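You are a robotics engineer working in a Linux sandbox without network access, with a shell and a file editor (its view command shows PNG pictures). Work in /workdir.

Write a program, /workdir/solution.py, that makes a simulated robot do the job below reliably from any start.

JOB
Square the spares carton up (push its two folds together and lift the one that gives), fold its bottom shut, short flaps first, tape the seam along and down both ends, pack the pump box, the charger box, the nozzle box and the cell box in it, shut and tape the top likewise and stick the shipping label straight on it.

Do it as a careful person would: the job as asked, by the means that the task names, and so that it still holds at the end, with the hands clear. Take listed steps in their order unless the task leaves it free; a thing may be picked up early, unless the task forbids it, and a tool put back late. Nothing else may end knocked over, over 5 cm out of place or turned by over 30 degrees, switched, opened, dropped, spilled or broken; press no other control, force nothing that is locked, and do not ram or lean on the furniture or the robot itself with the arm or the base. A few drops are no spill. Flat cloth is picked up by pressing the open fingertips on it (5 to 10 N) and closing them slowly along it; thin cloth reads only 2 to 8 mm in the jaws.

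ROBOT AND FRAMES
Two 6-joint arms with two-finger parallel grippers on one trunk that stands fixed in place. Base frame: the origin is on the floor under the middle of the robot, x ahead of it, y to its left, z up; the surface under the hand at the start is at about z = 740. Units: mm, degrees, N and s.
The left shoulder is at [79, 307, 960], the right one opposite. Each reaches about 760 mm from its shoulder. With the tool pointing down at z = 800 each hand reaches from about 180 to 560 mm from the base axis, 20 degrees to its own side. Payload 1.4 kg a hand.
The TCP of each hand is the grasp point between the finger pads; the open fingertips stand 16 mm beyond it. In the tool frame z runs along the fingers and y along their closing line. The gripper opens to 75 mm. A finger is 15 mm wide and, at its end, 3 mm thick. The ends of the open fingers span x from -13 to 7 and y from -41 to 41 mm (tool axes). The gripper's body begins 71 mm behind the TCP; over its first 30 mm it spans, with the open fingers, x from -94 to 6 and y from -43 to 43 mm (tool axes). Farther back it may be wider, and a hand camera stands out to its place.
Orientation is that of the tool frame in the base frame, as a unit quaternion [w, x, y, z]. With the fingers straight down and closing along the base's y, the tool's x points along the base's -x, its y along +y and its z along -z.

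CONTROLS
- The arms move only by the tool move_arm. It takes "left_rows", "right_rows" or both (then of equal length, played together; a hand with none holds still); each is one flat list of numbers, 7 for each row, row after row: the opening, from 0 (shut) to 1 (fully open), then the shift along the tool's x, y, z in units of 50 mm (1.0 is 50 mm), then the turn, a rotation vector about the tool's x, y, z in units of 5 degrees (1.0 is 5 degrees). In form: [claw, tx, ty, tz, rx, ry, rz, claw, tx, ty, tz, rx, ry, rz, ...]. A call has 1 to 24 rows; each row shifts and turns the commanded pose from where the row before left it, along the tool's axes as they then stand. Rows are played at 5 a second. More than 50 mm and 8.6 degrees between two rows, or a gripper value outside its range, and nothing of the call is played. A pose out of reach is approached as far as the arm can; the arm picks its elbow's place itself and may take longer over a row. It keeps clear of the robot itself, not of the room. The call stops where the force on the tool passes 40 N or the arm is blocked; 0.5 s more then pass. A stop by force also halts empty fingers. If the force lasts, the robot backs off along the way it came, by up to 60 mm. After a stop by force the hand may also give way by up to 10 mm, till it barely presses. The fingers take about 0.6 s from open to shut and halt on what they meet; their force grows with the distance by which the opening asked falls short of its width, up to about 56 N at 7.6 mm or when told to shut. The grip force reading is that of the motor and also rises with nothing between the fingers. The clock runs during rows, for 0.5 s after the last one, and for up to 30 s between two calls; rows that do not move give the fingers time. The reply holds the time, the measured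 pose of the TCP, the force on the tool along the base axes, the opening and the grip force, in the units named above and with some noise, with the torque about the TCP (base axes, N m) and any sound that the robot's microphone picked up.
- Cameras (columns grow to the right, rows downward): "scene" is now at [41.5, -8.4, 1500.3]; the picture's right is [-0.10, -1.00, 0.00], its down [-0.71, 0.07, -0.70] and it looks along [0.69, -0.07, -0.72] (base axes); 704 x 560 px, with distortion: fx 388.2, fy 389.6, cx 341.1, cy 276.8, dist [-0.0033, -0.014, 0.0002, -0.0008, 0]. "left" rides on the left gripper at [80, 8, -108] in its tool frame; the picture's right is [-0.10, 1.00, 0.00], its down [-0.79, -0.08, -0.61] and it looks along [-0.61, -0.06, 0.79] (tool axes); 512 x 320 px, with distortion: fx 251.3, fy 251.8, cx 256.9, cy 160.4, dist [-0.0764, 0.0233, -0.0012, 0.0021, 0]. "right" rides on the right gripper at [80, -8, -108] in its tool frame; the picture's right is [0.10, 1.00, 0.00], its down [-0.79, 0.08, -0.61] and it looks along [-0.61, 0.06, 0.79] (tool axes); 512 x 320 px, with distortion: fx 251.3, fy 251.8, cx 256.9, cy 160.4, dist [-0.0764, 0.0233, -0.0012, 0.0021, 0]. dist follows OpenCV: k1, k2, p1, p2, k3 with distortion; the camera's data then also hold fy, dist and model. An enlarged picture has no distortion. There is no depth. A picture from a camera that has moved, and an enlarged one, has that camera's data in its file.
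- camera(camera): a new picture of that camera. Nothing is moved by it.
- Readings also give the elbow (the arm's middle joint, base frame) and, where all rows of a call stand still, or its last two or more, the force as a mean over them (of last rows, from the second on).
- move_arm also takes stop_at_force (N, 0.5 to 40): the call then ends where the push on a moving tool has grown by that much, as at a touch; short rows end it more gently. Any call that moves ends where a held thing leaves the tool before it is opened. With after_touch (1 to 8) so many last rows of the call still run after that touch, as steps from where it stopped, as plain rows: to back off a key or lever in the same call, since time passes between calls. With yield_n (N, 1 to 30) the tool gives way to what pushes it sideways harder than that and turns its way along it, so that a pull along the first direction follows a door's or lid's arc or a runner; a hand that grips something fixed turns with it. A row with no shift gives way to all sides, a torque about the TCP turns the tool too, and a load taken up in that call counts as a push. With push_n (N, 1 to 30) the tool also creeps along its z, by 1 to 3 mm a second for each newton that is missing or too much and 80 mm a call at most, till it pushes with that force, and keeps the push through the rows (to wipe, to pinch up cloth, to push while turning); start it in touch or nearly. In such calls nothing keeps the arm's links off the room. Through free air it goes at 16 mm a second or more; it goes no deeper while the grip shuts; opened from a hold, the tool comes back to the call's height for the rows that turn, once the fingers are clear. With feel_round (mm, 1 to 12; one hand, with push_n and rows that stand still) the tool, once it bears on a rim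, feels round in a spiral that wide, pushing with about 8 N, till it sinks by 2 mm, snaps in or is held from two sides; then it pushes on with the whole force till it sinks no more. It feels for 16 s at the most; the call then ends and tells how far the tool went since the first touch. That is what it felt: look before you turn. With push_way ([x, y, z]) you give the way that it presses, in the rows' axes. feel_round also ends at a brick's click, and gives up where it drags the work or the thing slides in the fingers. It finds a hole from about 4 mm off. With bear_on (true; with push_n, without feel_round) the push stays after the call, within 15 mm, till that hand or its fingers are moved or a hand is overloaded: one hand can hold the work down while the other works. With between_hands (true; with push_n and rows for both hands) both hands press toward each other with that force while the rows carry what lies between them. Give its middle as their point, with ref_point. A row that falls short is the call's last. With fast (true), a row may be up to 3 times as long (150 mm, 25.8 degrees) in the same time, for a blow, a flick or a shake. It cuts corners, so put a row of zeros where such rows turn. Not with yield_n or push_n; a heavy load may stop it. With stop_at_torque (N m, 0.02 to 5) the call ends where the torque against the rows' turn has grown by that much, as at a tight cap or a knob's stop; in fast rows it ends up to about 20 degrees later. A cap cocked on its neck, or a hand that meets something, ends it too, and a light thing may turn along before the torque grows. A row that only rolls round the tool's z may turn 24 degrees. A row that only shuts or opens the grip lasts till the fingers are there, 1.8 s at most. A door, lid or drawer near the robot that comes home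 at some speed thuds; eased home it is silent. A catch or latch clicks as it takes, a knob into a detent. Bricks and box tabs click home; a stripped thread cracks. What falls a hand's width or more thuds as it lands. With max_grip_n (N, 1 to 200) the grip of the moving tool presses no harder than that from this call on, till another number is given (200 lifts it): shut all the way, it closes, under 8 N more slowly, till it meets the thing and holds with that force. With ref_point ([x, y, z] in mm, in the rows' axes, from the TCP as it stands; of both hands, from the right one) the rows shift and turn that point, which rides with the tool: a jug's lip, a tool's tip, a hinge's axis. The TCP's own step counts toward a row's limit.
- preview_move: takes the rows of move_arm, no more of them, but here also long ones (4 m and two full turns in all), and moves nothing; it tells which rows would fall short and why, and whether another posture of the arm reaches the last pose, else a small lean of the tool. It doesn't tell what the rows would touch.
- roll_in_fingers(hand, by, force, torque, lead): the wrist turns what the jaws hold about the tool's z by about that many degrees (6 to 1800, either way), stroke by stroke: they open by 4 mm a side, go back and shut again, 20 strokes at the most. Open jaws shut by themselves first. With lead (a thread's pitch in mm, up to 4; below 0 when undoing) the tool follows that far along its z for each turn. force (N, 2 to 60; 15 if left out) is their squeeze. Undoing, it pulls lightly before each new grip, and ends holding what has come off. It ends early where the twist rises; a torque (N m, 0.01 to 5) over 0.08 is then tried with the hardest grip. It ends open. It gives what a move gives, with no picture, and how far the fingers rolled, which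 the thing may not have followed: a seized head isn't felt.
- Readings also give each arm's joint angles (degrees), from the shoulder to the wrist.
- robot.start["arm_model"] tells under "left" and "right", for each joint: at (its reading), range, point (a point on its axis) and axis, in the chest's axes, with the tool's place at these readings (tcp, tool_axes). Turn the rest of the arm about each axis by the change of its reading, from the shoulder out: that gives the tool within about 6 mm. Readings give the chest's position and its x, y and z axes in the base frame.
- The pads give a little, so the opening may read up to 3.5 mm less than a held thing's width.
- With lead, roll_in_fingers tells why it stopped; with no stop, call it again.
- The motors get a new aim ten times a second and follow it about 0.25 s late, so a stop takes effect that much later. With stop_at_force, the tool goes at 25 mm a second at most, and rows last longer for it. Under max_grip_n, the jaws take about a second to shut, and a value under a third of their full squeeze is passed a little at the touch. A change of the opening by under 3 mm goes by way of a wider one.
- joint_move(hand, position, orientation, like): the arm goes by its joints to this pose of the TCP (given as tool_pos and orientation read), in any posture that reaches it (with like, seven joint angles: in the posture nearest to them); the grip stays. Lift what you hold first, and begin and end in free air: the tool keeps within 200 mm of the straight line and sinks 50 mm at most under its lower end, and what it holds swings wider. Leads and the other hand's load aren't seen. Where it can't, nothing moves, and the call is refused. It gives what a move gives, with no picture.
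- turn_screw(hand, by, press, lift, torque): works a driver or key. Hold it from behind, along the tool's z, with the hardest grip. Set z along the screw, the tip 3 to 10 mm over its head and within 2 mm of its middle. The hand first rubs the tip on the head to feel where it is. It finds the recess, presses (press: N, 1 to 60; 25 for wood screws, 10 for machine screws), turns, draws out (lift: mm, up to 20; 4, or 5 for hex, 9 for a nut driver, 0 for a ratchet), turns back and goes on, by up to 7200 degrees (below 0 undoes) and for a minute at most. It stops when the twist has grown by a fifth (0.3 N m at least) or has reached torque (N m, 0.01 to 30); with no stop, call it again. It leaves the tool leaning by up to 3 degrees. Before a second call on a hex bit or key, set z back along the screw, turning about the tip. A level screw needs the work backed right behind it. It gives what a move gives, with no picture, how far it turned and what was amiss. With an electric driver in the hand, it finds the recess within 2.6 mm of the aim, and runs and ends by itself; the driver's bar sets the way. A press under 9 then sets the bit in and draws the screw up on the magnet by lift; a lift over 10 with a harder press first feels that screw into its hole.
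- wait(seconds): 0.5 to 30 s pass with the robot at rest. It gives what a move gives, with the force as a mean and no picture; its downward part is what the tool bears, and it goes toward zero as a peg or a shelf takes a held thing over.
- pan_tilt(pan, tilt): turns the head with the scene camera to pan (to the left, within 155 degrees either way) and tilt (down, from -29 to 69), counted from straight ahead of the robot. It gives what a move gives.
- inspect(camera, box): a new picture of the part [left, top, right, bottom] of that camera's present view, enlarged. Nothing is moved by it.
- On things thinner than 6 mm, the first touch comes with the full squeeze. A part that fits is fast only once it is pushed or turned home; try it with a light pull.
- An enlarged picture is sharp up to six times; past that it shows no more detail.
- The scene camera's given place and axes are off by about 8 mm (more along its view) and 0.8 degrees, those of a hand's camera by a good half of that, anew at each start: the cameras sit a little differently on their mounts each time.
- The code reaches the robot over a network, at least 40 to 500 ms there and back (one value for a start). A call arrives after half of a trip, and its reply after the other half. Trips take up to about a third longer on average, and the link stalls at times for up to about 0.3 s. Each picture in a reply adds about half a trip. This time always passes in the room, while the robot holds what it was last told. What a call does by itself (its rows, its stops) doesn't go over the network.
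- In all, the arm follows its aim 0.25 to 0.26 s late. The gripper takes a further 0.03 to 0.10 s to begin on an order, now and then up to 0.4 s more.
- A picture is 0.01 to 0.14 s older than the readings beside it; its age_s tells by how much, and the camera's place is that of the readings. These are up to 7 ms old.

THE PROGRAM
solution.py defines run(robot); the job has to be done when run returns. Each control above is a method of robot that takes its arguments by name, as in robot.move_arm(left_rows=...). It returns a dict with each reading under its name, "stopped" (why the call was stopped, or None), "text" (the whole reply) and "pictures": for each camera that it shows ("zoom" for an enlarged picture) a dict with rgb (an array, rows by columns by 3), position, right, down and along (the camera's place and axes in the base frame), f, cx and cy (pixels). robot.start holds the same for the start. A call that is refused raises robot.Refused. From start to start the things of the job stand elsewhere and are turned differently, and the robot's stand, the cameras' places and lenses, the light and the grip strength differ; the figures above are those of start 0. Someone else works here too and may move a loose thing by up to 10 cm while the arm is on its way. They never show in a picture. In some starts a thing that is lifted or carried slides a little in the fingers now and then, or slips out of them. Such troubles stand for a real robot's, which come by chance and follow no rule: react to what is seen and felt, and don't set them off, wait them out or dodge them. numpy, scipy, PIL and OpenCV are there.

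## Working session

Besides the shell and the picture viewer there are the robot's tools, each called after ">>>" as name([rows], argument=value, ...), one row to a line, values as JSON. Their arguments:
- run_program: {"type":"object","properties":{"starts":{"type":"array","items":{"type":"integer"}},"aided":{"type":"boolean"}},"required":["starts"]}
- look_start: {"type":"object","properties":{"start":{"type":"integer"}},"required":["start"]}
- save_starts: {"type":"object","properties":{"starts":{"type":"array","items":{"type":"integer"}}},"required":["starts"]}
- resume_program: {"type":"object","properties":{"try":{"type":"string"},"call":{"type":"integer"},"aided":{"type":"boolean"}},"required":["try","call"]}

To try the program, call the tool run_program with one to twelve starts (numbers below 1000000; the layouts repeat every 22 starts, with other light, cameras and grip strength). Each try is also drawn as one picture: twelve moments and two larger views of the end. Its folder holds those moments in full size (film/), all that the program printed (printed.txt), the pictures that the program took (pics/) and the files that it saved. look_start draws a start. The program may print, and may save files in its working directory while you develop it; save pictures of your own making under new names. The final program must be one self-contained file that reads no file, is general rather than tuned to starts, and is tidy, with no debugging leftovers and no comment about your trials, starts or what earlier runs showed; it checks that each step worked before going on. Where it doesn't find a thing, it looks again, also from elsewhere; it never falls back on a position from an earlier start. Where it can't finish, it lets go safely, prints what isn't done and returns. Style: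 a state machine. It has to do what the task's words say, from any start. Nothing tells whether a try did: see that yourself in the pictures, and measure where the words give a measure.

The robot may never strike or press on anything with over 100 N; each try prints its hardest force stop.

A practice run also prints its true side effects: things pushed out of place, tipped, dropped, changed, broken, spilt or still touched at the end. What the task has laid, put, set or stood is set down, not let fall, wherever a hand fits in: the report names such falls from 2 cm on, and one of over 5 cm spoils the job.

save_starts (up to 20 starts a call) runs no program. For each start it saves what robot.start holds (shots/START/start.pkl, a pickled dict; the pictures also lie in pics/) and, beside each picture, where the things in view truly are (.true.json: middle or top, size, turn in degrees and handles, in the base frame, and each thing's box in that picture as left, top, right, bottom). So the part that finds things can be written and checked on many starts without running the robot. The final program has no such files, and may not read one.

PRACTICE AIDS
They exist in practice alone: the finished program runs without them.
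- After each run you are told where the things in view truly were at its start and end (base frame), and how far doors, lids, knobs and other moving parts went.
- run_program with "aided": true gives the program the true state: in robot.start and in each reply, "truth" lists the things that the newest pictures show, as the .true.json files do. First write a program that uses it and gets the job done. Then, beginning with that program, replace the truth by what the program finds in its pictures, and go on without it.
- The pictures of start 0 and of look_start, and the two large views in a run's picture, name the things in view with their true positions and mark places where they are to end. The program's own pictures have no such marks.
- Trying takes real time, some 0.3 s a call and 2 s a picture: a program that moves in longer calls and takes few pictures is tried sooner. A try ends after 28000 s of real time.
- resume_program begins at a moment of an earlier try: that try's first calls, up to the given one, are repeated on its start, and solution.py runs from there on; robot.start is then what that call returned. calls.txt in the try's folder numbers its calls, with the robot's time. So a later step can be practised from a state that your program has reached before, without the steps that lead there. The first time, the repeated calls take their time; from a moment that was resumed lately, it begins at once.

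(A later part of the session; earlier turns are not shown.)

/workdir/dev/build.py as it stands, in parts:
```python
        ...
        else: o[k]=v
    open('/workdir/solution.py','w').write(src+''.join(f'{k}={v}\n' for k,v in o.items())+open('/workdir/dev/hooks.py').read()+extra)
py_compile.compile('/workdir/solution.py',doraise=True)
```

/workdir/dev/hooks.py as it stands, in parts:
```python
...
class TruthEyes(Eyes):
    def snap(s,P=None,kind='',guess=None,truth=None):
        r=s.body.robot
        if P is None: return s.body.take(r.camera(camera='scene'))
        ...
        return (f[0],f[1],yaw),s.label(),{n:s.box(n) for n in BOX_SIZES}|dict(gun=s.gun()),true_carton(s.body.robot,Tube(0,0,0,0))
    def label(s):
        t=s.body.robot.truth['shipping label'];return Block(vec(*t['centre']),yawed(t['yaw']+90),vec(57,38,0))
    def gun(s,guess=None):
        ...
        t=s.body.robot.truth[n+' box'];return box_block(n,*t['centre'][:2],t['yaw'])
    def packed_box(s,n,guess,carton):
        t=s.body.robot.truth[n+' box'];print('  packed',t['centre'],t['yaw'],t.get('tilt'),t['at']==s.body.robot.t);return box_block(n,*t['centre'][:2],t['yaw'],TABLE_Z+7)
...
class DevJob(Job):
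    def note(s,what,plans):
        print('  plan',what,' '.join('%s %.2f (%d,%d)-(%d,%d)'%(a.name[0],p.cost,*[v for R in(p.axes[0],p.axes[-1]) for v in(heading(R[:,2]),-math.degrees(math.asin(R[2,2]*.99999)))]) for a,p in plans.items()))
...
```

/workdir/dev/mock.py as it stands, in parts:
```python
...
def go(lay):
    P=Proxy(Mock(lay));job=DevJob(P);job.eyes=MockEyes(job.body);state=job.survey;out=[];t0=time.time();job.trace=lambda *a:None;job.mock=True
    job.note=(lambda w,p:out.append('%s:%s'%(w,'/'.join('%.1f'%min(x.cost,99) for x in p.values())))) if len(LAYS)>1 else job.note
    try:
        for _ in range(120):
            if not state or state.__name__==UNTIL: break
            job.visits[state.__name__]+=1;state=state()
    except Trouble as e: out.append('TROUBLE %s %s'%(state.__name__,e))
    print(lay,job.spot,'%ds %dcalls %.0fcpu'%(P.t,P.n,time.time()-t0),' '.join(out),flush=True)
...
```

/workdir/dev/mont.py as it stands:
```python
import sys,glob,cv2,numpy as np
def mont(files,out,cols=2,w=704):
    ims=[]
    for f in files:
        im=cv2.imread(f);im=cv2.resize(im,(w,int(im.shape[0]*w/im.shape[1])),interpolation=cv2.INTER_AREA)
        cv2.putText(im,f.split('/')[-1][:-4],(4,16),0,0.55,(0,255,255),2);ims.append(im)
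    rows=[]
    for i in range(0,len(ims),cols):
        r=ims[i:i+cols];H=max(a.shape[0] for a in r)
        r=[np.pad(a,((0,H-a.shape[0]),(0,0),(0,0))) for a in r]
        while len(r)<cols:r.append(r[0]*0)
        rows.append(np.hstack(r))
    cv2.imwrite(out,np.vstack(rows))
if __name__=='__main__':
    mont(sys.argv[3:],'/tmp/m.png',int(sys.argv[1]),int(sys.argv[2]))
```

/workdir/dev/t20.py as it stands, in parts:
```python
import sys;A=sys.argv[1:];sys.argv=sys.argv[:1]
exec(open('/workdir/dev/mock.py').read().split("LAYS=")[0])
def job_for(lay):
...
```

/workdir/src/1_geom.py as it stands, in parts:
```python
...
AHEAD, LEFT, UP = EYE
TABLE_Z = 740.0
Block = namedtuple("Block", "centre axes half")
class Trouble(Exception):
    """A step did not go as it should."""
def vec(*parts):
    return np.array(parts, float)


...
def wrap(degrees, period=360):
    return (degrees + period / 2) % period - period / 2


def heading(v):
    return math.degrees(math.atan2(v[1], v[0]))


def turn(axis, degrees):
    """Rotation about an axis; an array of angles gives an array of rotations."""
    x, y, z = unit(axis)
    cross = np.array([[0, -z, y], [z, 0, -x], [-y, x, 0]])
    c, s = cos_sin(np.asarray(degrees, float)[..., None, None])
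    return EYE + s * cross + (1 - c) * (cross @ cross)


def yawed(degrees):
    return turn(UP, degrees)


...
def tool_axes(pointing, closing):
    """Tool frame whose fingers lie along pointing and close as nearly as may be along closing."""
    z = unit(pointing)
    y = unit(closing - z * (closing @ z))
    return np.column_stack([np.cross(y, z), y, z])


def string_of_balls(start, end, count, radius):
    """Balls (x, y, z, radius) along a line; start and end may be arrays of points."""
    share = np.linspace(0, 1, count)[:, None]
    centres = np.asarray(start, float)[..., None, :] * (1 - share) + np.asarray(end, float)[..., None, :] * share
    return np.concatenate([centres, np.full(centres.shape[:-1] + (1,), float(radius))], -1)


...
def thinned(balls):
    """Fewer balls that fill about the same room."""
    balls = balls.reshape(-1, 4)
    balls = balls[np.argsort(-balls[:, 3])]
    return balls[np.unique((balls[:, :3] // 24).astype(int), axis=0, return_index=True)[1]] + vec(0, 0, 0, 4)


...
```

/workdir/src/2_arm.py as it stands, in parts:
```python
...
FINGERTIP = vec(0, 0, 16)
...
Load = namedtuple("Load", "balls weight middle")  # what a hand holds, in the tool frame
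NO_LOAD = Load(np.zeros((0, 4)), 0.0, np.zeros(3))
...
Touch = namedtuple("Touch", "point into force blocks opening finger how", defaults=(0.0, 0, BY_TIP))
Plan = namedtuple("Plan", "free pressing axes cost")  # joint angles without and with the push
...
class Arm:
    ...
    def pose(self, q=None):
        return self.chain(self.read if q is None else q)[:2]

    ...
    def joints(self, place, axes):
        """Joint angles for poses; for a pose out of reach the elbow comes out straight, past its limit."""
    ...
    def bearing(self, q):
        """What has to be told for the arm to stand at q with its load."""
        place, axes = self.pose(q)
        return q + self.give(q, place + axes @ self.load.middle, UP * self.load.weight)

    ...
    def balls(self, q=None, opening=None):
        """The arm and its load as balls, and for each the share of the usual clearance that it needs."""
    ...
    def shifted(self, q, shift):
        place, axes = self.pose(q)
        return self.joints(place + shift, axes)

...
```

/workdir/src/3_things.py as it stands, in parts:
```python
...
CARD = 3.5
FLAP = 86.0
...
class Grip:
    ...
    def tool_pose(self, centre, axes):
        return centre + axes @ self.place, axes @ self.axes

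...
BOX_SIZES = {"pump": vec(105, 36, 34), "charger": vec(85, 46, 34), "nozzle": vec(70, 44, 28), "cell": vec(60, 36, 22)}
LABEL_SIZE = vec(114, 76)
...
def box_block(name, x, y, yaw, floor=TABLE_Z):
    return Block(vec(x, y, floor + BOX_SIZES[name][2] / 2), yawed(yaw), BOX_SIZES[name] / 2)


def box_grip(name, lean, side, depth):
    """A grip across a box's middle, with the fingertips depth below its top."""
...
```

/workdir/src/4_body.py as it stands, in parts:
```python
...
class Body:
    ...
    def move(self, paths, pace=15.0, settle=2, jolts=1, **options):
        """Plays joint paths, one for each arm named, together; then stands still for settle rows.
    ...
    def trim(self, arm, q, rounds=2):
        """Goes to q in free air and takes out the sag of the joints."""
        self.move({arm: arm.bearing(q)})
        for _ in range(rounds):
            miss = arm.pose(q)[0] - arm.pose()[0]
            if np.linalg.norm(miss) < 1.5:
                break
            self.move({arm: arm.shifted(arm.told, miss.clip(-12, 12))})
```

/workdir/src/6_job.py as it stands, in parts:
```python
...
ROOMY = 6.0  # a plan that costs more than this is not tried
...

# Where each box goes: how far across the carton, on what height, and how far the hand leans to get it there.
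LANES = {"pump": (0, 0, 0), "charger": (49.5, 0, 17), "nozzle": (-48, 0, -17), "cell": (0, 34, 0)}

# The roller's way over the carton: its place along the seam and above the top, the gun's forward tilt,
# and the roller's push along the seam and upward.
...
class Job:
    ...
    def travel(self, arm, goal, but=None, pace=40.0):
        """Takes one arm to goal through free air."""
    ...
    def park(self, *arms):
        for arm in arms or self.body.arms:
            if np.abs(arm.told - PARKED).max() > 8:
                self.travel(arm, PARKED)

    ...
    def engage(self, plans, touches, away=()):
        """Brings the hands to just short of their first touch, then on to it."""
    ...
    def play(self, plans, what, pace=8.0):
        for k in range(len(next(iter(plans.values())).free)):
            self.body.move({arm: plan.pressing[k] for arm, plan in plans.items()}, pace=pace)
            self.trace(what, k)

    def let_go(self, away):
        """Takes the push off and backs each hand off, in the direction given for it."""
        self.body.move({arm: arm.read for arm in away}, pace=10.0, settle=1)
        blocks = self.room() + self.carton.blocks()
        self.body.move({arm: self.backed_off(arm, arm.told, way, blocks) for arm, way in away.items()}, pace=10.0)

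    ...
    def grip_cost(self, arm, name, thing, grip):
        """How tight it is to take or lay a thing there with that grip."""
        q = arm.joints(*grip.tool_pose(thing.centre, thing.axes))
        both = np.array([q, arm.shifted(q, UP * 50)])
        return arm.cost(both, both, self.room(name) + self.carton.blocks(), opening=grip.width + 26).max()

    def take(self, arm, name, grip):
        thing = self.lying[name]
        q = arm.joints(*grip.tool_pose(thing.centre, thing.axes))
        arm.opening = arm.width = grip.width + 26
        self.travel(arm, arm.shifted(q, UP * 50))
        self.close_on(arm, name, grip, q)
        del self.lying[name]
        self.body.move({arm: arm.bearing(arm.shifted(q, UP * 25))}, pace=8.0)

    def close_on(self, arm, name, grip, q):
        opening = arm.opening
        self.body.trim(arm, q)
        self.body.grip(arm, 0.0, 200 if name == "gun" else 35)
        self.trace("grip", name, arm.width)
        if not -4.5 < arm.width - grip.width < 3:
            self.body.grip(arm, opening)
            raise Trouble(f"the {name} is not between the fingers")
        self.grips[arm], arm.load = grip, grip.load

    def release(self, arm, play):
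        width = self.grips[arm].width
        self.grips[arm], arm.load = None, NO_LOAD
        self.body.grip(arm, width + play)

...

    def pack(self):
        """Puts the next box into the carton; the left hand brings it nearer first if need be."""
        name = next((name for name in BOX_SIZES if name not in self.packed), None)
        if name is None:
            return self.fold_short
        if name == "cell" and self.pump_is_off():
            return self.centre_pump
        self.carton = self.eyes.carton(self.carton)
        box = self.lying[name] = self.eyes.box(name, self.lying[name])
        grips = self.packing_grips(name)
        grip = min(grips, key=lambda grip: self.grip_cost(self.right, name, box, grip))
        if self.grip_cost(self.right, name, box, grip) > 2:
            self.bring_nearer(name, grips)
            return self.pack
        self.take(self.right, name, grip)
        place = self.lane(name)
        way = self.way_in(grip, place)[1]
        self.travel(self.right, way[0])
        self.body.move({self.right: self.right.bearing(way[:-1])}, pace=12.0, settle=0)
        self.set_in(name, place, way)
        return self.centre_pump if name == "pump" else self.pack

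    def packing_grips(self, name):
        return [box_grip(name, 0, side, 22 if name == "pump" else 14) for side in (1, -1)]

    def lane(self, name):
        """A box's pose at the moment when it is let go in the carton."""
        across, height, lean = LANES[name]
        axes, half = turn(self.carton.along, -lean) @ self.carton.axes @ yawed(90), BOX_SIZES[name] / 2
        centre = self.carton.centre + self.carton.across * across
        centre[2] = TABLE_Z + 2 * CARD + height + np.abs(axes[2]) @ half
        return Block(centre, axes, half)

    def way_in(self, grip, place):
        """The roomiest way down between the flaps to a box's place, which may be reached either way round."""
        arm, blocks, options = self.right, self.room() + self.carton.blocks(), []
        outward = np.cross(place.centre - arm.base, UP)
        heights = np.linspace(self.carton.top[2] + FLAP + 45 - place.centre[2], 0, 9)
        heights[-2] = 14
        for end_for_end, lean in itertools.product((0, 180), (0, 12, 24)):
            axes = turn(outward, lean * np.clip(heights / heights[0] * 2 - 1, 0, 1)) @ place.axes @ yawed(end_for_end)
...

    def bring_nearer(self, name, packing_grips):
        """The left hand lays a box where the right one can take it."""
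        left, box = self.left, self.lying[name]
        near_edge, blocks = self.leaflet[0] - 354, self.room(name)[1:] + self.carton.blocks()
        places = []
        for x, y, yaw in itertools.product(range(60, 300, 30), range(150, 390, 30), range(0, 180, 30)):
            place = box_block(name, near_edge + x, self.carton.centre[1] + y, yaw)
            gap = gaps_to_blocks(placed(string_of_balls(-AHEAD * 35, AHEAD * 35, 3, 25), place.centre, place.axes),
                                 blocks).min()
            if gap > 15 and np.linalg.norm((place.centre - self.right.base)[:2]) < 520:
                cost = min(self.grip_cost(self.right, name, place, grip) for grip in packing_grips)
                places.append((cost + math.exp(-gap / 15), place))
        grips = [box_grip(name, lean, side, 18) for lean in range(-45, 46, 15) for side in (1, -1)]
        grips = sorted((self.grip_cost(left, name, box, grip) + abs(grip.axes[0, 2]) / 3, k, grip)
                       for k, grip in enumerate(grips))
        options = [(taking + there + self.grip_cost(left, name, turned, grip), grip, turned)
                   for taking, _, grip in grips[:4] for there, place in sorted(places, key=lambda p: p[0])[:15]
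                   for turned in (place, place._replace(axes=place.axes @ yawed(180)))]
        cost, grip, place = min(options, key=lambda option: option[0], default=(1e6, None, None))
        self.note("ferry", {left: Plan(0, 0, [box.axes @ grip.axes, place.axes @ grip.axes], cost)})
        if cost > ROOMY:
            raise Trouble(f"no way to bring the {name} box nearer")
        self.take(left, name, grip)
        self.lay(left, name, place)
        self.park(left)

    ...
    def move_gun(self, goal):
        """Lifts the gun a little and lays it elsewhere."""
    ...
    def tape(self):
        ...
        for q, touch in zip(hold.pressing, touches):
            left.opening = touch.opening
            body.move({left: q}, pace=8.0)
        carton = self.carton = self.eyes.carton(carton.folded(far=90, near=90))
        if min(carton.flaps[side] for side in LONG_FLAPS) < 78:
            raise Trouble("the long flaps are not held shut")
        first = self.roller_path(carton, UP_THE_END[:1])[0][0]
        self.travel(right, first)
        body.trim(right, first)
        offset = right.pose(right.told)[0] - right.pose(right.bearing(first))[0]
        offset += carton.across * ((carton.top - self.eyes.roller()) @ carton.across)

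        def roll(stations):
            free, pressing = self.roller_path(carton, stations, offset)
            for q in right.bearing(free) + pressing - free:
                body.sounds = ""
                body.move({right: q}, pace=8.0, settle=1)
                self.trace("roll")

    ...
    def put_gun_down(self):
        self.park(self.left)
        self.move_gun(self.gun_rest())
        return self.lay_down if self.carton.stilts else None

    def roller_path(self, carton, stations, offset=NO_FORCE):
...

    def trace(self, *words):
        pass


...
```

View /tmp/m.png

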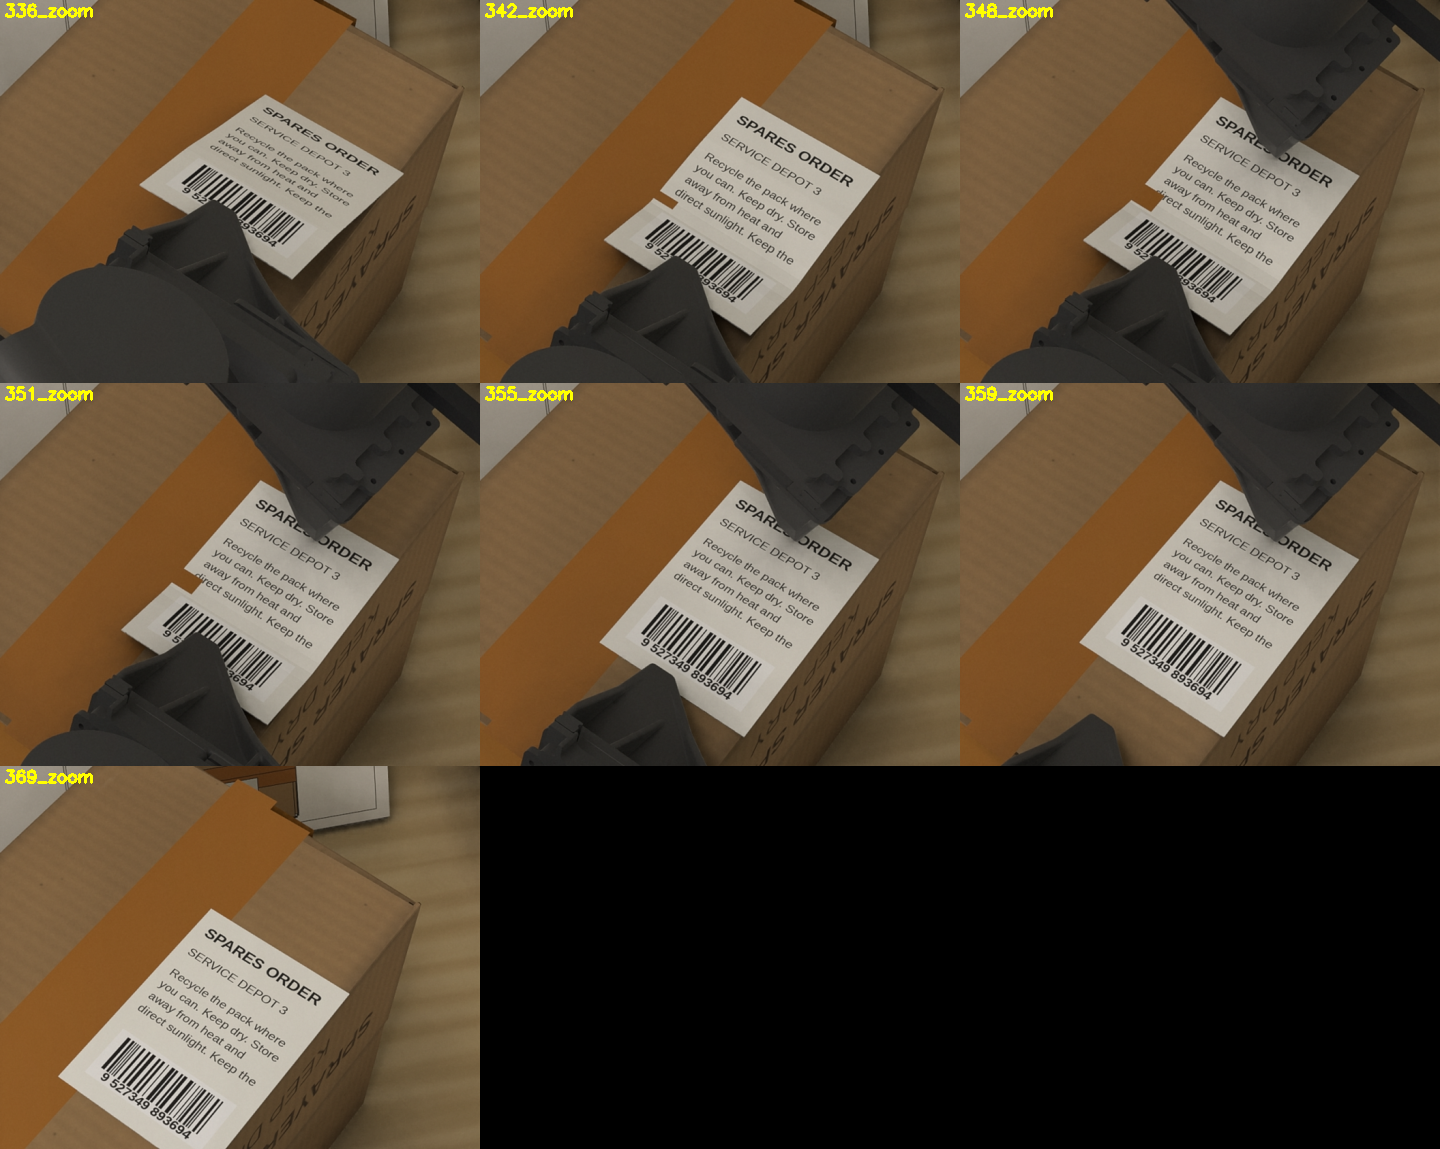

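```bash
cd /workdir
python3 - <<'EOF'
p='/workdir/src/6_job.py';s=open(p).read()
a=s.index('# Where each box goes');b=s.index("# The roller's way over")
s=s[:a]+'''# Where each box is set down: how far across the carton, and on what height. The first two are then pushed apart.
LANES = {"pump": (33, 0), "charger": (-31, 0), "nozzle": (4, 0), "cell": (4, 26)}
LABEL_ASIDE = -43.0  # the label goes on the near flap
PINCH = 17.0  # how much of the label lies between the fingers

'''+s[b:]
a=s.index('    def pack(self):');b=s.index('    def bring_nearer(')
s=s[:a]+'''    def pack(self):
        """Puts the next box into the carton; the left hand brings it nearer first if need be."""
        name = next((name for name in BOX_SIZES if name not in self.packed), None)
        if name is None:
            return self.fold_short
        self.carton = self.eyes.carton(self.carton)
        box = self.lying[name] = self.eyes.box(name, self.lying[name])
        grips = self.packing_grips(name)
        grip = min(grips, key=lambda grip: self.grip_cost(self.right, name, box, grip))
        if self.grip_cost(self.right, name, box, grip) > 2:
            self.bring_nearer(name, grips)
            return self.pack
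        way = self.way_in(grip, self.lane(name))
        self.take(self.right, name, grip)
        self.travel(self.right, way[0])
        self.set_in(name, way, self.go_in(way))
        return {"pump": self.centre_pump, "charger": self.make_room}.get(name, self.pack)

    def packing_grips(self, name):
        return [box_grip(name, 0, side, 14 if name in ("nozzle", "cell") else 20) for side in (1, -1)]

    def lane(self, name):
        across, height = LANES[name]
        x, y, _ = self.carton.centre + self.carton.across * across
        return box_block(name, x, y, self.carton.yaw + 90, TABLE_Z + 2 * CARD + height)

    def way_in(self, grip, place):
        """The roomiest way down between the flaps to a box's place, which may be reached either way round."""
        arm, carton, options = self.right, self.carton, []
        blocks = self.room() + carton.blocks()
        outward = np.cross(place.centre - arm.base, UP)
        highest = carton.top[2] + FLAP + 45 - place.centre[2]
        heights = np.append(np.linspace(highest, 48, 6), (28, 10, 0))
        inward = -carton.across * ((place.centre - carton.centre) @ carton.across)
        centres = place.centre + heights[:, None] * UP + np.interp(heights, (48, 80), (0, 0.7))[:, None] * inward
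        for end_for_end, lean in itertools.product((0, 180), (0, 12, 24)):
            axes = turn(outward, np.interp(heights, (highest / 2, highest), (0, lean))) @ place.axes
            way = arm.joints(*grip.tool_pose(centres, axes @ yawed(end_for_end)))
            cost = arm.cost(way[:-1], way[:-1], blocks, opening=grip.width).max()
            options.append((cost + lean / 100 + abs(way[-1, 5]) / 100, way))
        cost, way = min(options, key=lambda option: option[0])
        self.note("in", {arm: Plan(way, way, arm.pose(way)[1], cost)})
        if cost > ROOMY:
            raise Trouble("no way into the carton")
        return way

    def go_in(self, way):
        """Goes down to where the hand is still clear of the packed boxes; tells how it has to be aimed off there."""
        self.body.move({self.right: self.right.bearing(way[:-4])}, pace=12.0, settle=0)
        return self.body.trim(self.right, way[-4])

    def go_down(self, way, offset):
        """Goes the rest of the way in, and makes sure that nothing held the hand up."""
        arm = self.right
        self.body.move({arm: arm.bearing(arm.shifted(way[-3:-1], offset))}, pace=6.0)
        miss = arm.pose(way[-2])[0] - arm.pose()[0]
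        if miss[2] > -6:
            self.body.move({arm: arm.shifted(arm.told, miss.clip(-4, 4) * (1, 1, 0))}, pace=6.0, settle=1)
            self.body.move({arm: arm.shifted(arm.told, UP * (min(miss[2], 3) - 12))}, pace=5.0)
        if arm.pose()[0][2] > arm.pose(way[-1])[0][2] + 7:
            self.come_out(way)
            raise Trouble("something is in the way inside the carton")

    def come_out(self, way):
        arm = self.right
        self.body.move({arm: arm.shifted(arm.told, UP * 28)}, pace=7.0, settle=0)
        self.body.move({arm: arm.bearing(way[-4::-1])}, pace=12.0, settle=0)

    def set_in(self, name, way, offset):
        self.go_down(way, offset)
        self.trace("set", name)
        self.release(self.right, 10 if name == "nozzle" else 16)
        self.packed[name] = self.lane(name)
        self.come_out(way)
        self.park(self.right)

    def centre_pump(self):
        """The pump box, the longest, must lie midway, out of the sweep of both short flaps."""
        arm, carton = self.right, self.eyes.carton(self.carton)
        self.carton, grip = carton, self.packing_grips("pump")[0]
        pump, goal = self.eyes.packed_box("pump", self.packed["pump"], carton), self.lane("pump")
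        self.packed["pump"] = pump
        across, along, _ = (pump.centre - goal.centre) @ carton.axes
        twist = wrap(heading(pump.axes[:, 0]) - heading(goal.axes[:, 0]), 180)
        self.trace("pump", across, along, twist)
        patience = 0.5 * self.visits["centre_pump"]
        if abs(along) < 2 + patience and abs(twist) < 4 + patience and -6 - patience < across < 15:
            return self.pack
        way = self.way_in(grip, pump._replace(centre=pump.centre - carton.along * along / 2))
        arm.opening = arm.width = grip.width + 24
        self.travel(arm, way[0])
        offset = self.go_in(way)
        self.go_down(way, offset)
        self.close_on(arm, "pump", grip)
        place, axes = arm.pose()
        shift = (goal.centre - pump.centre) * (1, 1, 0)
        way[-4:] = arm.joints(place + shift + vec(48, 28, 10, 0)[:, None] * UP, yawed(-twist) @ axes)
        self.body.move({arm: arm.bearing(arm.shifted(arm.read, offset + UP * 20))}, pace=6.0, settle=0)
        self.set_in("pump", way, self.body.trim(arm, way[-3]))
        return self.centre_pump

    def make_room(self):
        """The fingers go down between the first two boxes and open, which pushes these to the walls."""
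        arm, carton = self.right, self.eyes.carton(self.carton)
        self.carton = carton
        way = self.way_in(self.packing_grips("nozzle")[0], self.lane("nozzle"))
        way = arm.shifted(way, UP * 4)
        arm.opening = 0.0
        self.travel(arm, way[0])
        self.go_down(way, self.go_in(way))
        for arm.opening in (*range(10, 67, 7), 50):
            self.body.move({arm: arm.told}, settle=1)
        self.come_out(way)
        self.park(arm)
        return self.pack

'''+s[b:]
s=s.replace('''        self.close_on(arm, name, grip, q)
        del self.lying''','''        self.body.trim(arm, q)
        self.close_on(arm, name, grip)
        del self.lying''').replace('''    def close_on(self, arm, name, grip, q):
        opening = arm.opening
        self.body.trim(arm, q)
''','''    def close_on(self, arm, name, grip):
        opening = arm.opening
''')
s=s.replace('''        return self.lay_down if self.carton.stilts else None
''','''        return self.lay_down if self.carton.stilts else self.put_gun_back

    def put_gun_back(self):
        gun, home = self.eyes.gun(self.lying["gun"]), self.gun_home
        self.lying["gun"] = gun
        if np.linalg.norm(gun.centre - home.centre) < 25 and abs(wrap(gun.yaw - home.yaw)) < 12:
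            return self.fetch_label
        self.move_gun(home)
        return self.put_gun_back
''')
s=s.replace('''    def trace(self, *words):
''','''    # ---- the label

    def fetch_label(self):
        """Pinches the end of the label that stands out from the feeder, and draws the label off."""
        arm, room = self.left, self.room() + self.carton.blocks()
        label = self.label = self.eyes.label(self.label)
        inward = label.axes[:, 0]
        tip = label.centre - inward * (LABEL_SIZE[0] / 2 - PINCH)
        options = []
        for pitch, side in itertools.product((6, 12, 18), (1, -1)):
            axes = tool_axes(turn(label.axes[:, 1], pitch) @ inward, UP * side)
            way = arm.joints(tip - axes @ FINGERTIP - inward * vec(45, 25, 0)[:, None], axes)
            options.append((arm.cost(way, way, room, opening=24).max() + abs(pitch - 12) / 50, way))
        cost, way = min(options, key=lambda option: option[0])
        self.note("label", {arm: Plan(way, way, arm.pose(way)[1], cost)})
        if cost > ROOMY:
            raise Trouble("the label is out of reach")
        arm.opening = arm.width = 24.0
        self.travel(arm, way[0])
        self.body.trim(arm, way[1])
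        self.body.trim(arm, way[2])
        self.body.grip(arm, 0.0, 20)
        self.body.move({arm: [arm.shifted(way[2], (UP * 0.3 - inward) * far) for far in (10, 40, 100)]}, pace=5.0)
        self.body.move({arm: arm.shifted(arm.told, UP * 70)})
        return self.stick_label

    def stick_label(self):
        """Lays the label on from its free end; the right hand holds that down while the left one draws off."""
        left, right, body = self.left, self.right, self.body
        carton = self.carton = self.eyes.carton(self.carton)
        forward, free = -carton.along, LABEL_SIZE[0] - PINCH
        tip = carton.top + carton.across * LABEL_ASIDE - forward * (LABEL_SIZE[0] / 2 - PINCH)
        heights = vec(95, 70, 62, 54, 45, 35, 25, 16, 10)
        slack = np.minimum(24, free - np.sqrt(free ** 2 - heights ** 2))
        axes = tool_axes(turn(np.cross(UP, forward), 24) @ forward, UP * np.sign(left.pose()[1][2, 1]))
        way = left.joints(tip + heights[:, None] * UP + slack[:, None] * forward - axes @ FINGERTIP, axes)
        blocks = self.room() + carton.blocks()
        hold = [Touch(tip + forward * 70, -UP, -UP * 7, blocks)]
        plan = right.plan(hold, None, [thinned(left.balls(way[-1])[0])])
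        self.note("stick", {left: Plan(way, way, [axes], left.cost(way[:-2], way[:-2], blocks).max()), right: plan})
        left.load = Load(string_of_balls(FINGERTIP, FINGERTIP + vec(0, -np.sign(axes[2, 1]) * 35, 70), 3, 30), 0, 0 * UP)
        self.travel(left, way[0])
        left.load = NO_LOAD
        body.move({left: left.shifted(way[1:], body.trim(left, way[0]))}, pace=4.0)
        self.engage({right: plan}, {right: hold})
        self.play({right: plan}, "label")
        body.grip(left, 8.0)
        body.move({left: left.shifted(left.told, -forward * 45)}, pace=4.0)
        self.let_go({left: UP, right: UP})
        self.park()
        return self.press_label

    def press_label(self):
        """Dabs the label down from end to end with the open fingertips."""
        arm, carton = self.right, self.eyes.carton(self.carton)
        self.carton, label = carton, self.eyes.stuck_label(carton)
        blocks = self.room() + carton.blocks()
        touches = [Touch(label.centre + label.axes[:, 0] * along, -UP, -UP * 8, blocks, 40.0)
                   for along in np.linspace(-49, 49, 8)]
        leans = itertools.product(range(-30, 31, 10), (-1, 1))
        choices = np.array([tool_axes(turn(carton.across, lean) @ -UP, carton.across * sign) for lean, sign in leans])
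        plan = arm.plan(touches, choices, swivel=10)
        self.note("dab", {arm: plan})
        self.engage({arm: plan}, {arm: touches})
        for free, pressing in zip(plan.free, plan.pressing):
            above = arm.shifted(free, UP * 9)
            self.body.move({arm: [above, pressing]}, pace=8.0, settle=3)
            self.trace("dab")
            self.body.move({arm: above}, pace=10.0, settle=1)
        self.let_go({arm: UP})
        self.park()
        return None

    def trace(self, *words):
''')
open(p,'w').write(s)
p='/workdir/src/4_body.py';s=open(p).read()
s=s.replace('''        """Goes to q in free air and takes out the sag of the joints."""''','''        """Goes to q in free air and takes out the sag of the joints; tells how far off it had to aim."""''')
s=s.replace('''            self.move({arm: arm.shifted(arm.told, miss.clip(-12, 12))})
''','''            self.move({arm: arm.shifted(arm.told, miss.clip(-12, 12))})
        return arm.pose(arm.told)[0] - arm.pose(arm.bearing(q))[0]
''')
open(p,'w').write(s)
p='/workdir/src/6_job.py';s=open(p).read()
s=s.replace('''        body.trim(right, first)
        offset = right.pose(right.told)[0] - right.pose(right.bearing(first))[0]
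''','''        offset = body.trim(right, first)
''')
open(p,'w').write(s)
p='/workdir/dev/hooks.py';s=open(p).read()
s=s.replace('''    def label(s):
''','''    def stuck_label(s,c):
        l=s.label();print('  label',(l.centre-c.top)@c.axes,heading(l.axes[:,0])-c.yaw);return l
    def label(s,guess=None):
        if guess: s.snap()
''')
open(p,'w').write(s)
p='/workdir/dev/mock.py';s=open(p).read()
s=s.replace('''    def packed_box(''','''    def stuck_label(s,c): return Block(c.top+c.across*LABEL_ASIDE,yawed(c.yaw-90),vec(57,38,0))
    def packed_box(''').replace('range(120)','range(150)')
open(p,'w').write(s)
EOF
python3 dev/build.py; export OMP_NUM_THREADS=1 OPENBLAS_NUM_THREADS=1; time python3 dev/mock.py 18 2>&1 | tail -42
```

```text
  plan pop l 0.20 (-57,63)-(-57,63) r 0.21 (38,53)-(38,53)
  plan raise r 0.02 (1,44)-(-21,40) l 2.42 (-44,29)-(-44,29)
  plan square l 0.81 (-67,16)-(-89,11) r 0.05 (70,21)-(78,33)
  plan carry l 0.09 (-78,11)-(-93,5) r 0.35 (85,20)-(78,15)
  plan fold l 0.06 (-81,8)-(-87,53) r 0.11 (64,27)-(87,55)
  plan crease l 0.09 (-51,54)-(-51,54)
  plan crease r 0.09 (55,54)-(55,54)
  plan swivel l 0.04 (-92,16)-(-80,18) r 0.12 (79,29)-(85,32)
  plan fold l 0.07 (-96,21)-(-80,45) r 0.03 (21,29)-(21,49)
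  plan tape l 0.02 (-47,61)-(-47,61)
  plan anchor l 0.37 (-110,38)-(-110,38)
  plan swivel l 0.02 (-53,19)-(-53,19) r 0.08 (73,29)-(73,29)
  plan carry l 0.07 (-86,6)-(-94,3) r 0.27 (75,15)-(81,20)
  plan carry l 0.33 (-70,16)-(-105,16) r 0.20 (75,15)-(81,20)
  plan ferry l 0.02 (0,89)-(0,89)
  plan in r 2.41 (-144,89)-(31,89)
  plan ferry l 0.05 (0,89)-(0,89)
  plan in r 2.63 (-136,89)-(-125,89)
  plan in r 1.02 (23,77)-(-138,89)
  plan ferry l 0.02 (0,89)-(0,89)
  plan in r 1.02 (23,77)-(-138,89)
  plan ferry l 0.01 (0,89)-(0,89)
  plan in r 1.02 (23,77)-(-159,89)
  plan fold l 0.06 (-81,8)-(-87,53) r 0.09 (74,21)-(87,55)
  plan crease l 0.09 (-51,54)-(-51,54)
  plan crease r 0.09 (55,54)-(55,54)
  plan swivel l 0.05 (-101,14)-(-101,14) r 0.06 (87,45)-(87,45)
  plan fold l 0.08 (-99,27)-(-87,53) r 0.06 (62,32)-(67,39)
  plan tape l 0.01 (-57,68)-(-57,68)
  plan anchor l 0.58 (-112,26)-(-112,26)
  plan label l 0.07 (0,11)-(0,11)
  plan stick l 0.30 (-57,23)-(-57,23) r 0.00 (65,75)-(65,75)
  plan dab r 0.00 (-57,79)-(-57,79)
18 [ 398. -150.] 1492s 575calls 46cpu 
real	0m47.789s
user	0m45.542s
sys	0m1.197s
```

```bash
cd /workdir; python3 dev/build.py at=057:pack:1 VERBOSE=grip,set,pump,crease UNTIL=fetch_gun
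```

```text
resume 057_start18 call 326 744.3 744.3
```

>>> resume_program(try="057_start18", call=326, aided=true)

```text
start 18: the program ran to its end; ended at 786 s after 19 calls; force stops 0; side effects: sp pump is still touched; picture: runs/062_start18/film.png
truly, at the start (base frame, mm): spares carton middle [425.0, -50.0, 742.0], turned -90.0 degrees; pump box middle [311.0, 191.0, 757.0], turned 59.0 degrees; spares carton inside top [380.0, -50.0, 828.0], turned -90.0 degrees; charger box middle [534.0, 256.0, 757.0], turned 55.0 degrees; nozzle box middle [419.0, 256.0, 754.0], turned 120.0 degrees; cell box middle [472.0, 149.0, 751.0], turned -112.0 degrees; shipping label middle [665.0, 160.0, 815.0], turned -90.0 degrees; spares carton front bottom flap middle [331.0, -50.0, 742.0], turned to 0.0 degrees (shut 90.0, open 0.0); spares carton left bottom flap middle [335.0, -15.0, 749.0], turned to 0.0 degrees (shut 90.0, open 0.0); spares carton back bottom flap middle [331.0, -220.0, 752.0], turned to 0.0 degrees (shut 90.0, open 0.0); spares carton left wall middle [425.0, -15.0, 749.0], turned to 2.0 degrees (shut 90.0, open 0.0); spares carton back wall middle [425.0, -220.0, 752.0], turned to 178.0 degrees (shut 90.0, open 0.0); spares carton front top flap middle [519.0, -50.0, 742.0], turned to 0.0 degrees (shut 90.0, open 0.0); spares carton left top flap middle [515.0, -15.0, 749.0], turned to 0.0 degrees (shut 90.0, open 0.0); spares carton back top flap middle [519.0, -220.0, 752.0], turned to 0.0 degrees (shut 90.0, open 0.0); folded teal t-shirt middle [307.0, 496.0, 769.0], turned -89.0 degrees
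truly, at the end (base frame, mm): spares carton middle [478.0, -140.0, 793.0], turned -88.0 degrees; pump box middle [404.0, -156.0, 984.0], turned 92.0 degrees; charger box middle [534.0, 256.0, 757.0], turned 55.0 degrees; nozzle box middle [419.0, 256.0, 754.0], turned 120.0 degrees; cell box middle [472.0, 149.0, 751.0], turned -112.0 degrees; shipping label middle [665.0, 160.0, 815.0], turned -90.0 degrees; spares carton front top flap middle [477.0, -140.0, 886.0], turned to 0.8 degrees (shut 90.0, open 0.0); spares carton back top flap middle [305.0, -151.0, 886.0], turned to 1.2 degrees (shut 90.0, open 0.0); spares carton right top flap middle [394.0, -268.0, 882.0], turned to -0.0 degrees (shut 90.0, open 0.0); spares carton left top flap middle [388.0, -24.0, 882.0], turned to 0.0 degrees (shut 90.0, open 0.0); spares carton back wall middle [304.0, -151.0, 792.0], turned to 92.2 degrees (shut 90.0, open 0.0); spares carton right wall middle [394.0, -268.0, 793.0], turned to 87.8 degrees (shut 90.0, open 0.0); spares carton left wall middle [388.0, -24.0, 793.0], turned to 87.8 degrees (shut 90.0, open 0.0); spares carton front bottom flap middle [435.0, -142.0, 742.0], turned to 89.9 degrees (shut 90.0, open 0.0); spares carton back bottom flap middle [348.0, -150.0, 742.0], turned to 90.0 degrees (shut 90.0, open 0.0); spares carton right bottom flap middle [392.0, -225.0, 746.0], turned to 89.7 degrees (shut 90.0, open 0.0)
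truly, parts that move: spares carton front bottom flap turns from 90 (shut) to 0 (open) degrees: 0 at the start, 0 to 89.9 on the way, 89.9 at the end; spares carton left bottom flap turns from 90 (shut) to 0 (open) degrees: 0 at the start, 0 to 89.8 on the way, 89.7 at the end; spares carton back bottom flap turns from 90 (shut) to 0 (open) degrees: 0 at the start, 0 to 90 on the way, 90 at the end; spares carton left wall turns from 90 (shut) to 0 (open) degrees: 2 at the start, 2 to 87.8 on the way, 87.8 at the end; spares carton back wall turns from 90 (shut) to 0 (open) degrees: 178 at the start, 92.2 to 178 on the way, 92.2 at the end; spares carton front top flap turns from 90 (shut) to 0 (open) degrees: 0 at the start, -0.4 to 0.8 on the way, 0.8 at the end; spares carton left top flap turns from 90 (shut) to 0 (open) degrees: 0 at the start, 0 to 0 on the way, 0 at the end; spares carton back top flap turns from 90 (shut) to 0 (open) degrees: 0 at the start, 0 to 1.2 on the way, 1.2 at the end
resume 744.3 744.3 pack
== pack t 744.3
  see carton [ 389.3 -142.5] yaw 1.0 l 0 r -0 f -0 n 1 | [476.0, -141.0, 793.0] y-89 t90 
  plan in r 2.33 (28,89)-(10,89)
    grip pump 35.4 tcp [294.7 130.  768.5] box-in-tool [ 0.5 -4.7 11.6] dyaw 0.5 tilt 1 F [-0.2  0.1  1.7] 
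TROUBLE something is in the way inside the carton
```

```bash
cd /workdir; tail -20 runs/062_start18/calls.txt | cut -c1-150; ls runs/062_start18/pics | tail -30; python3 dev/mont.py 3 480 $(ls runs/062_start18/pics/*.png | tail -15 | head -9)
```

```text
326 744.3 s move_arm
327 744.4 s camera
328 744.5 s inspect
329 744.6 s camera
330 750.6 s move_arm
331 754.0 s move_arm
332 755.8 s move_arm
333 757.0 s move_arm
334 758.1 s move_arm
335 761.3 s move_arm
336 763.1 s move_arm
337 768.2 s move_arm
338 771.4 s move_arm
339 773.0 s move_arm
340 774.2 s move_arm
341 776.8 s move_arm
342 777.7 s move_arm
343 779.5 s move_arm
344 781.1 s move_arm
345 785.5 s move_arm
385_scene.json
385_scene.png
386_zoom.json
386_zoom.png
387_scene.json
387_scene.png
```

View /tmp/m.png

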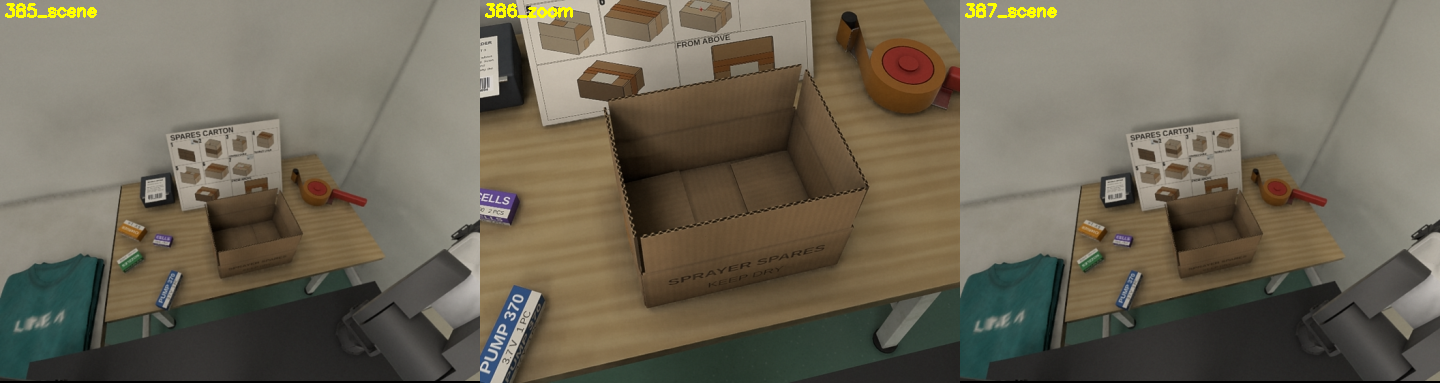

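```bash
cd /workdir; ls runs/039_start22 runs/039_start22/pics | head -50; python3 - <<'EOF'
import pickle
d=pickle.load(open('/workdir/runs/039_start22/log.pkl','rb'))
for k,v in d.items():
    print(k,type(v),len(v) if hasattr(v,'__len__') else '')
    if isinstance(v,list) and v:
        x=v[0];print('   ',type(x),[ (type(y).__name__, list(y.keys()) if isinstance(y,dict) else '') for y in x] if isinstance(x,(tuple,list)) else list(x.keys()))
EOF
cat runs/039_start22/pics/$(ls runs/039_start22/pics | grep zoom.json | head -1); cat dev/t24.py; cat dev/x_cal.py
```

```text
runs/039_start22:
calls.txt
film
film.png
log.pkl
pics
printed.txt
solution.py

runs/039_start22/pics:
000_left.json
000_left.png
000_right.json
000_right.png
000_scene.json
000_scene.png
004_scene.json
004_scene.png
005_zoom.json
005_zoom.png
006_zoom.json
006_zoom.png
008_zoom.json
008_zoom.png
009_zoom.json
009_zoom.png
012_zoom.json
012_zoom.png
013_zoom.json
013_zoom.png
016_zoom.json
016_zoom.png
017_zoom.json
017_zoom.png
021_scene.json
021_scene.png
022_zoom.json
022_zoom.png
023_zoom.json
023_zoom.png
024_zoom.json
024_zoom.png
log <class 'list'> 21
    <class 'dict'> ['stopped', 'text', 't', 'left_tool_pos', 'left_orientation', 'left_contact_force', 'left_wrist_torque', 'left_grip_width', 'left_grasp_force', 'left_joint angles', 'left_elbow', 'right_tool_pos', 'right_orientation', 'right_contact_force', 'right_wrist_torque', 'right_grip_width', 'right_grasp_force', 'right_joint angles', 'right_elbow', 'chest position', 'chest axes', 'head pan, tilt', 'truth', 'arm_model']
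n0 <class 'int'> 
states <class 'dict'> 6
truth <class 'dict'> 19
{"position": [35.8, -17.5, 1494.0], "right": [-0.2096, -0.9778, 0.0], "down": [-0.7499, 0.1607, -0.6417], "along": [0.6274, -0.1345, -0.767], "f": 1972.0, "cx": 806.5, "cy": -10.5, "age_s": 0.045}exec(open('/workdir/dev/t23.py').read().split("def res(")[0])
r_=np.radians(Q)
def model(x,Q,mode):
    dq=np.zeros((len(Q),6));k=6;sh=0;Rb=EYE
    for m in mode:
        v=x[k:k+6];k+=6
        if m=='o': dq+=v
        if m=='g': dq+=v*(Q-vec(0,0,100,20,90,0))/100
        if m=='B': sh=v[:3]*5;Rb=rotation_of(v[3:]*.5)
    p,R=A.pose(Q+dq);p=(p-A.base)@Rb.T+A.base+sh;R=Rb@R
    return p+R@x[:3],R@rotation_of(x[3:6])
def res(x,mode):
    p,B=model(x,Q,mode);return np.concatenate([(p-C).ravel(),np.degrees(np.arccos(-B[:,2,2]))-tilt,x[6:]*0.3,x[3:6]*.1])
for mode in ('o','oB','og','ogB'):
    r=least_squares(res,np.zeros(6+6*len(mode)),args=(mode,));n=len(Q);e=r.fun[:3*n].reshape(-1,3)
    g=box=None
    qs=[A.joints(vec(295.5,131.2,769.8),tool_axes(-UP,yawed(-29)@LEFT*s)) for s in(1,-1)];q=max(qs,key=A.play_left)
    print(mode,'rms %.2f'%np.sqrt((e**2).sum(1).mean()),r.x.reshape(-1,6).round(1).tolist(),'at grasp',model(r.x,q[None],mode)[0]-vec(295,130,757))
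_m=model
def model(x,Q,mode):
    x=x.copy();x[15:18]=0;return _m(x,Q,mode)
r=least_squares(res,np.zeros(18),args=('oB',));e=r.fun[:3*len(Q)].reshape(-1,3);print('shift only rms %.2f'%np.sqrt((e**2).sum(1).mean()),r.x.round(1))
def cal(self):
    A=self.right;name='pump';box=self.lying[name]=self.eyes.box(name,self.lying[name])
    grip=min(self.packing_grips(name),key=lambda g:self.grip_cost(A,name,box,g));self.take(A,name,grip)
    rng=np.random.default_rng(1);log=[];blocks=self.room()+self.carton.blocks()
    while len(log)<60:
        p=vec(rng.uniform(280,520),rng.uniform(-420,60),rng.uniform(830,1050))
        R=yawed(heading(p-A.base))@turn(LEFT,rng.uniform(15,105))@yawed(rng.uniform(-70,70)*rng.integers(0,2)+rng.normal()*8)@turn(AHEAD,rng.uniform(-112,112))@LEVEL
        q=A.joints(p,R)
        if A.cost(q[None],q[None],blocks,opening=36)[0]>.25 or np.abs(q-A.told).max()>110: continue
        try: self.travel(A,q)
        except Trouble: continue
        prev=A.told;t=self.body.robot.truth['pump box']
        log.append((A.read.copy(),A.told.copy(),dict(t),t['at']==self.body.robot.t))
        if len(log)%3==0:
            self.body.move({A:A.told+rng.choice([-6,6],6)*vec(.3,.3,.3,1,1,1)},settle=0);self.body.move({A:prev});t=self.body.robot.truth['pump box'];log.append((A.read.copy(),A.told.copy(),dict(t),t['at']==self.body.robot.t))
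    pickle.dump(log,open('cal.pkl','wb'));print(log[0],sum(l[3] for l in log))
DevJob.cal=cal
```

```bash
cd /workdir; python3 dev/mont.py 4 380 $(ls runs/039_start24/pics/*zoom.png | head -11) $(ls runs/039_start24/pics/*scene.png | tail -1)
```

```text
(no output)
```

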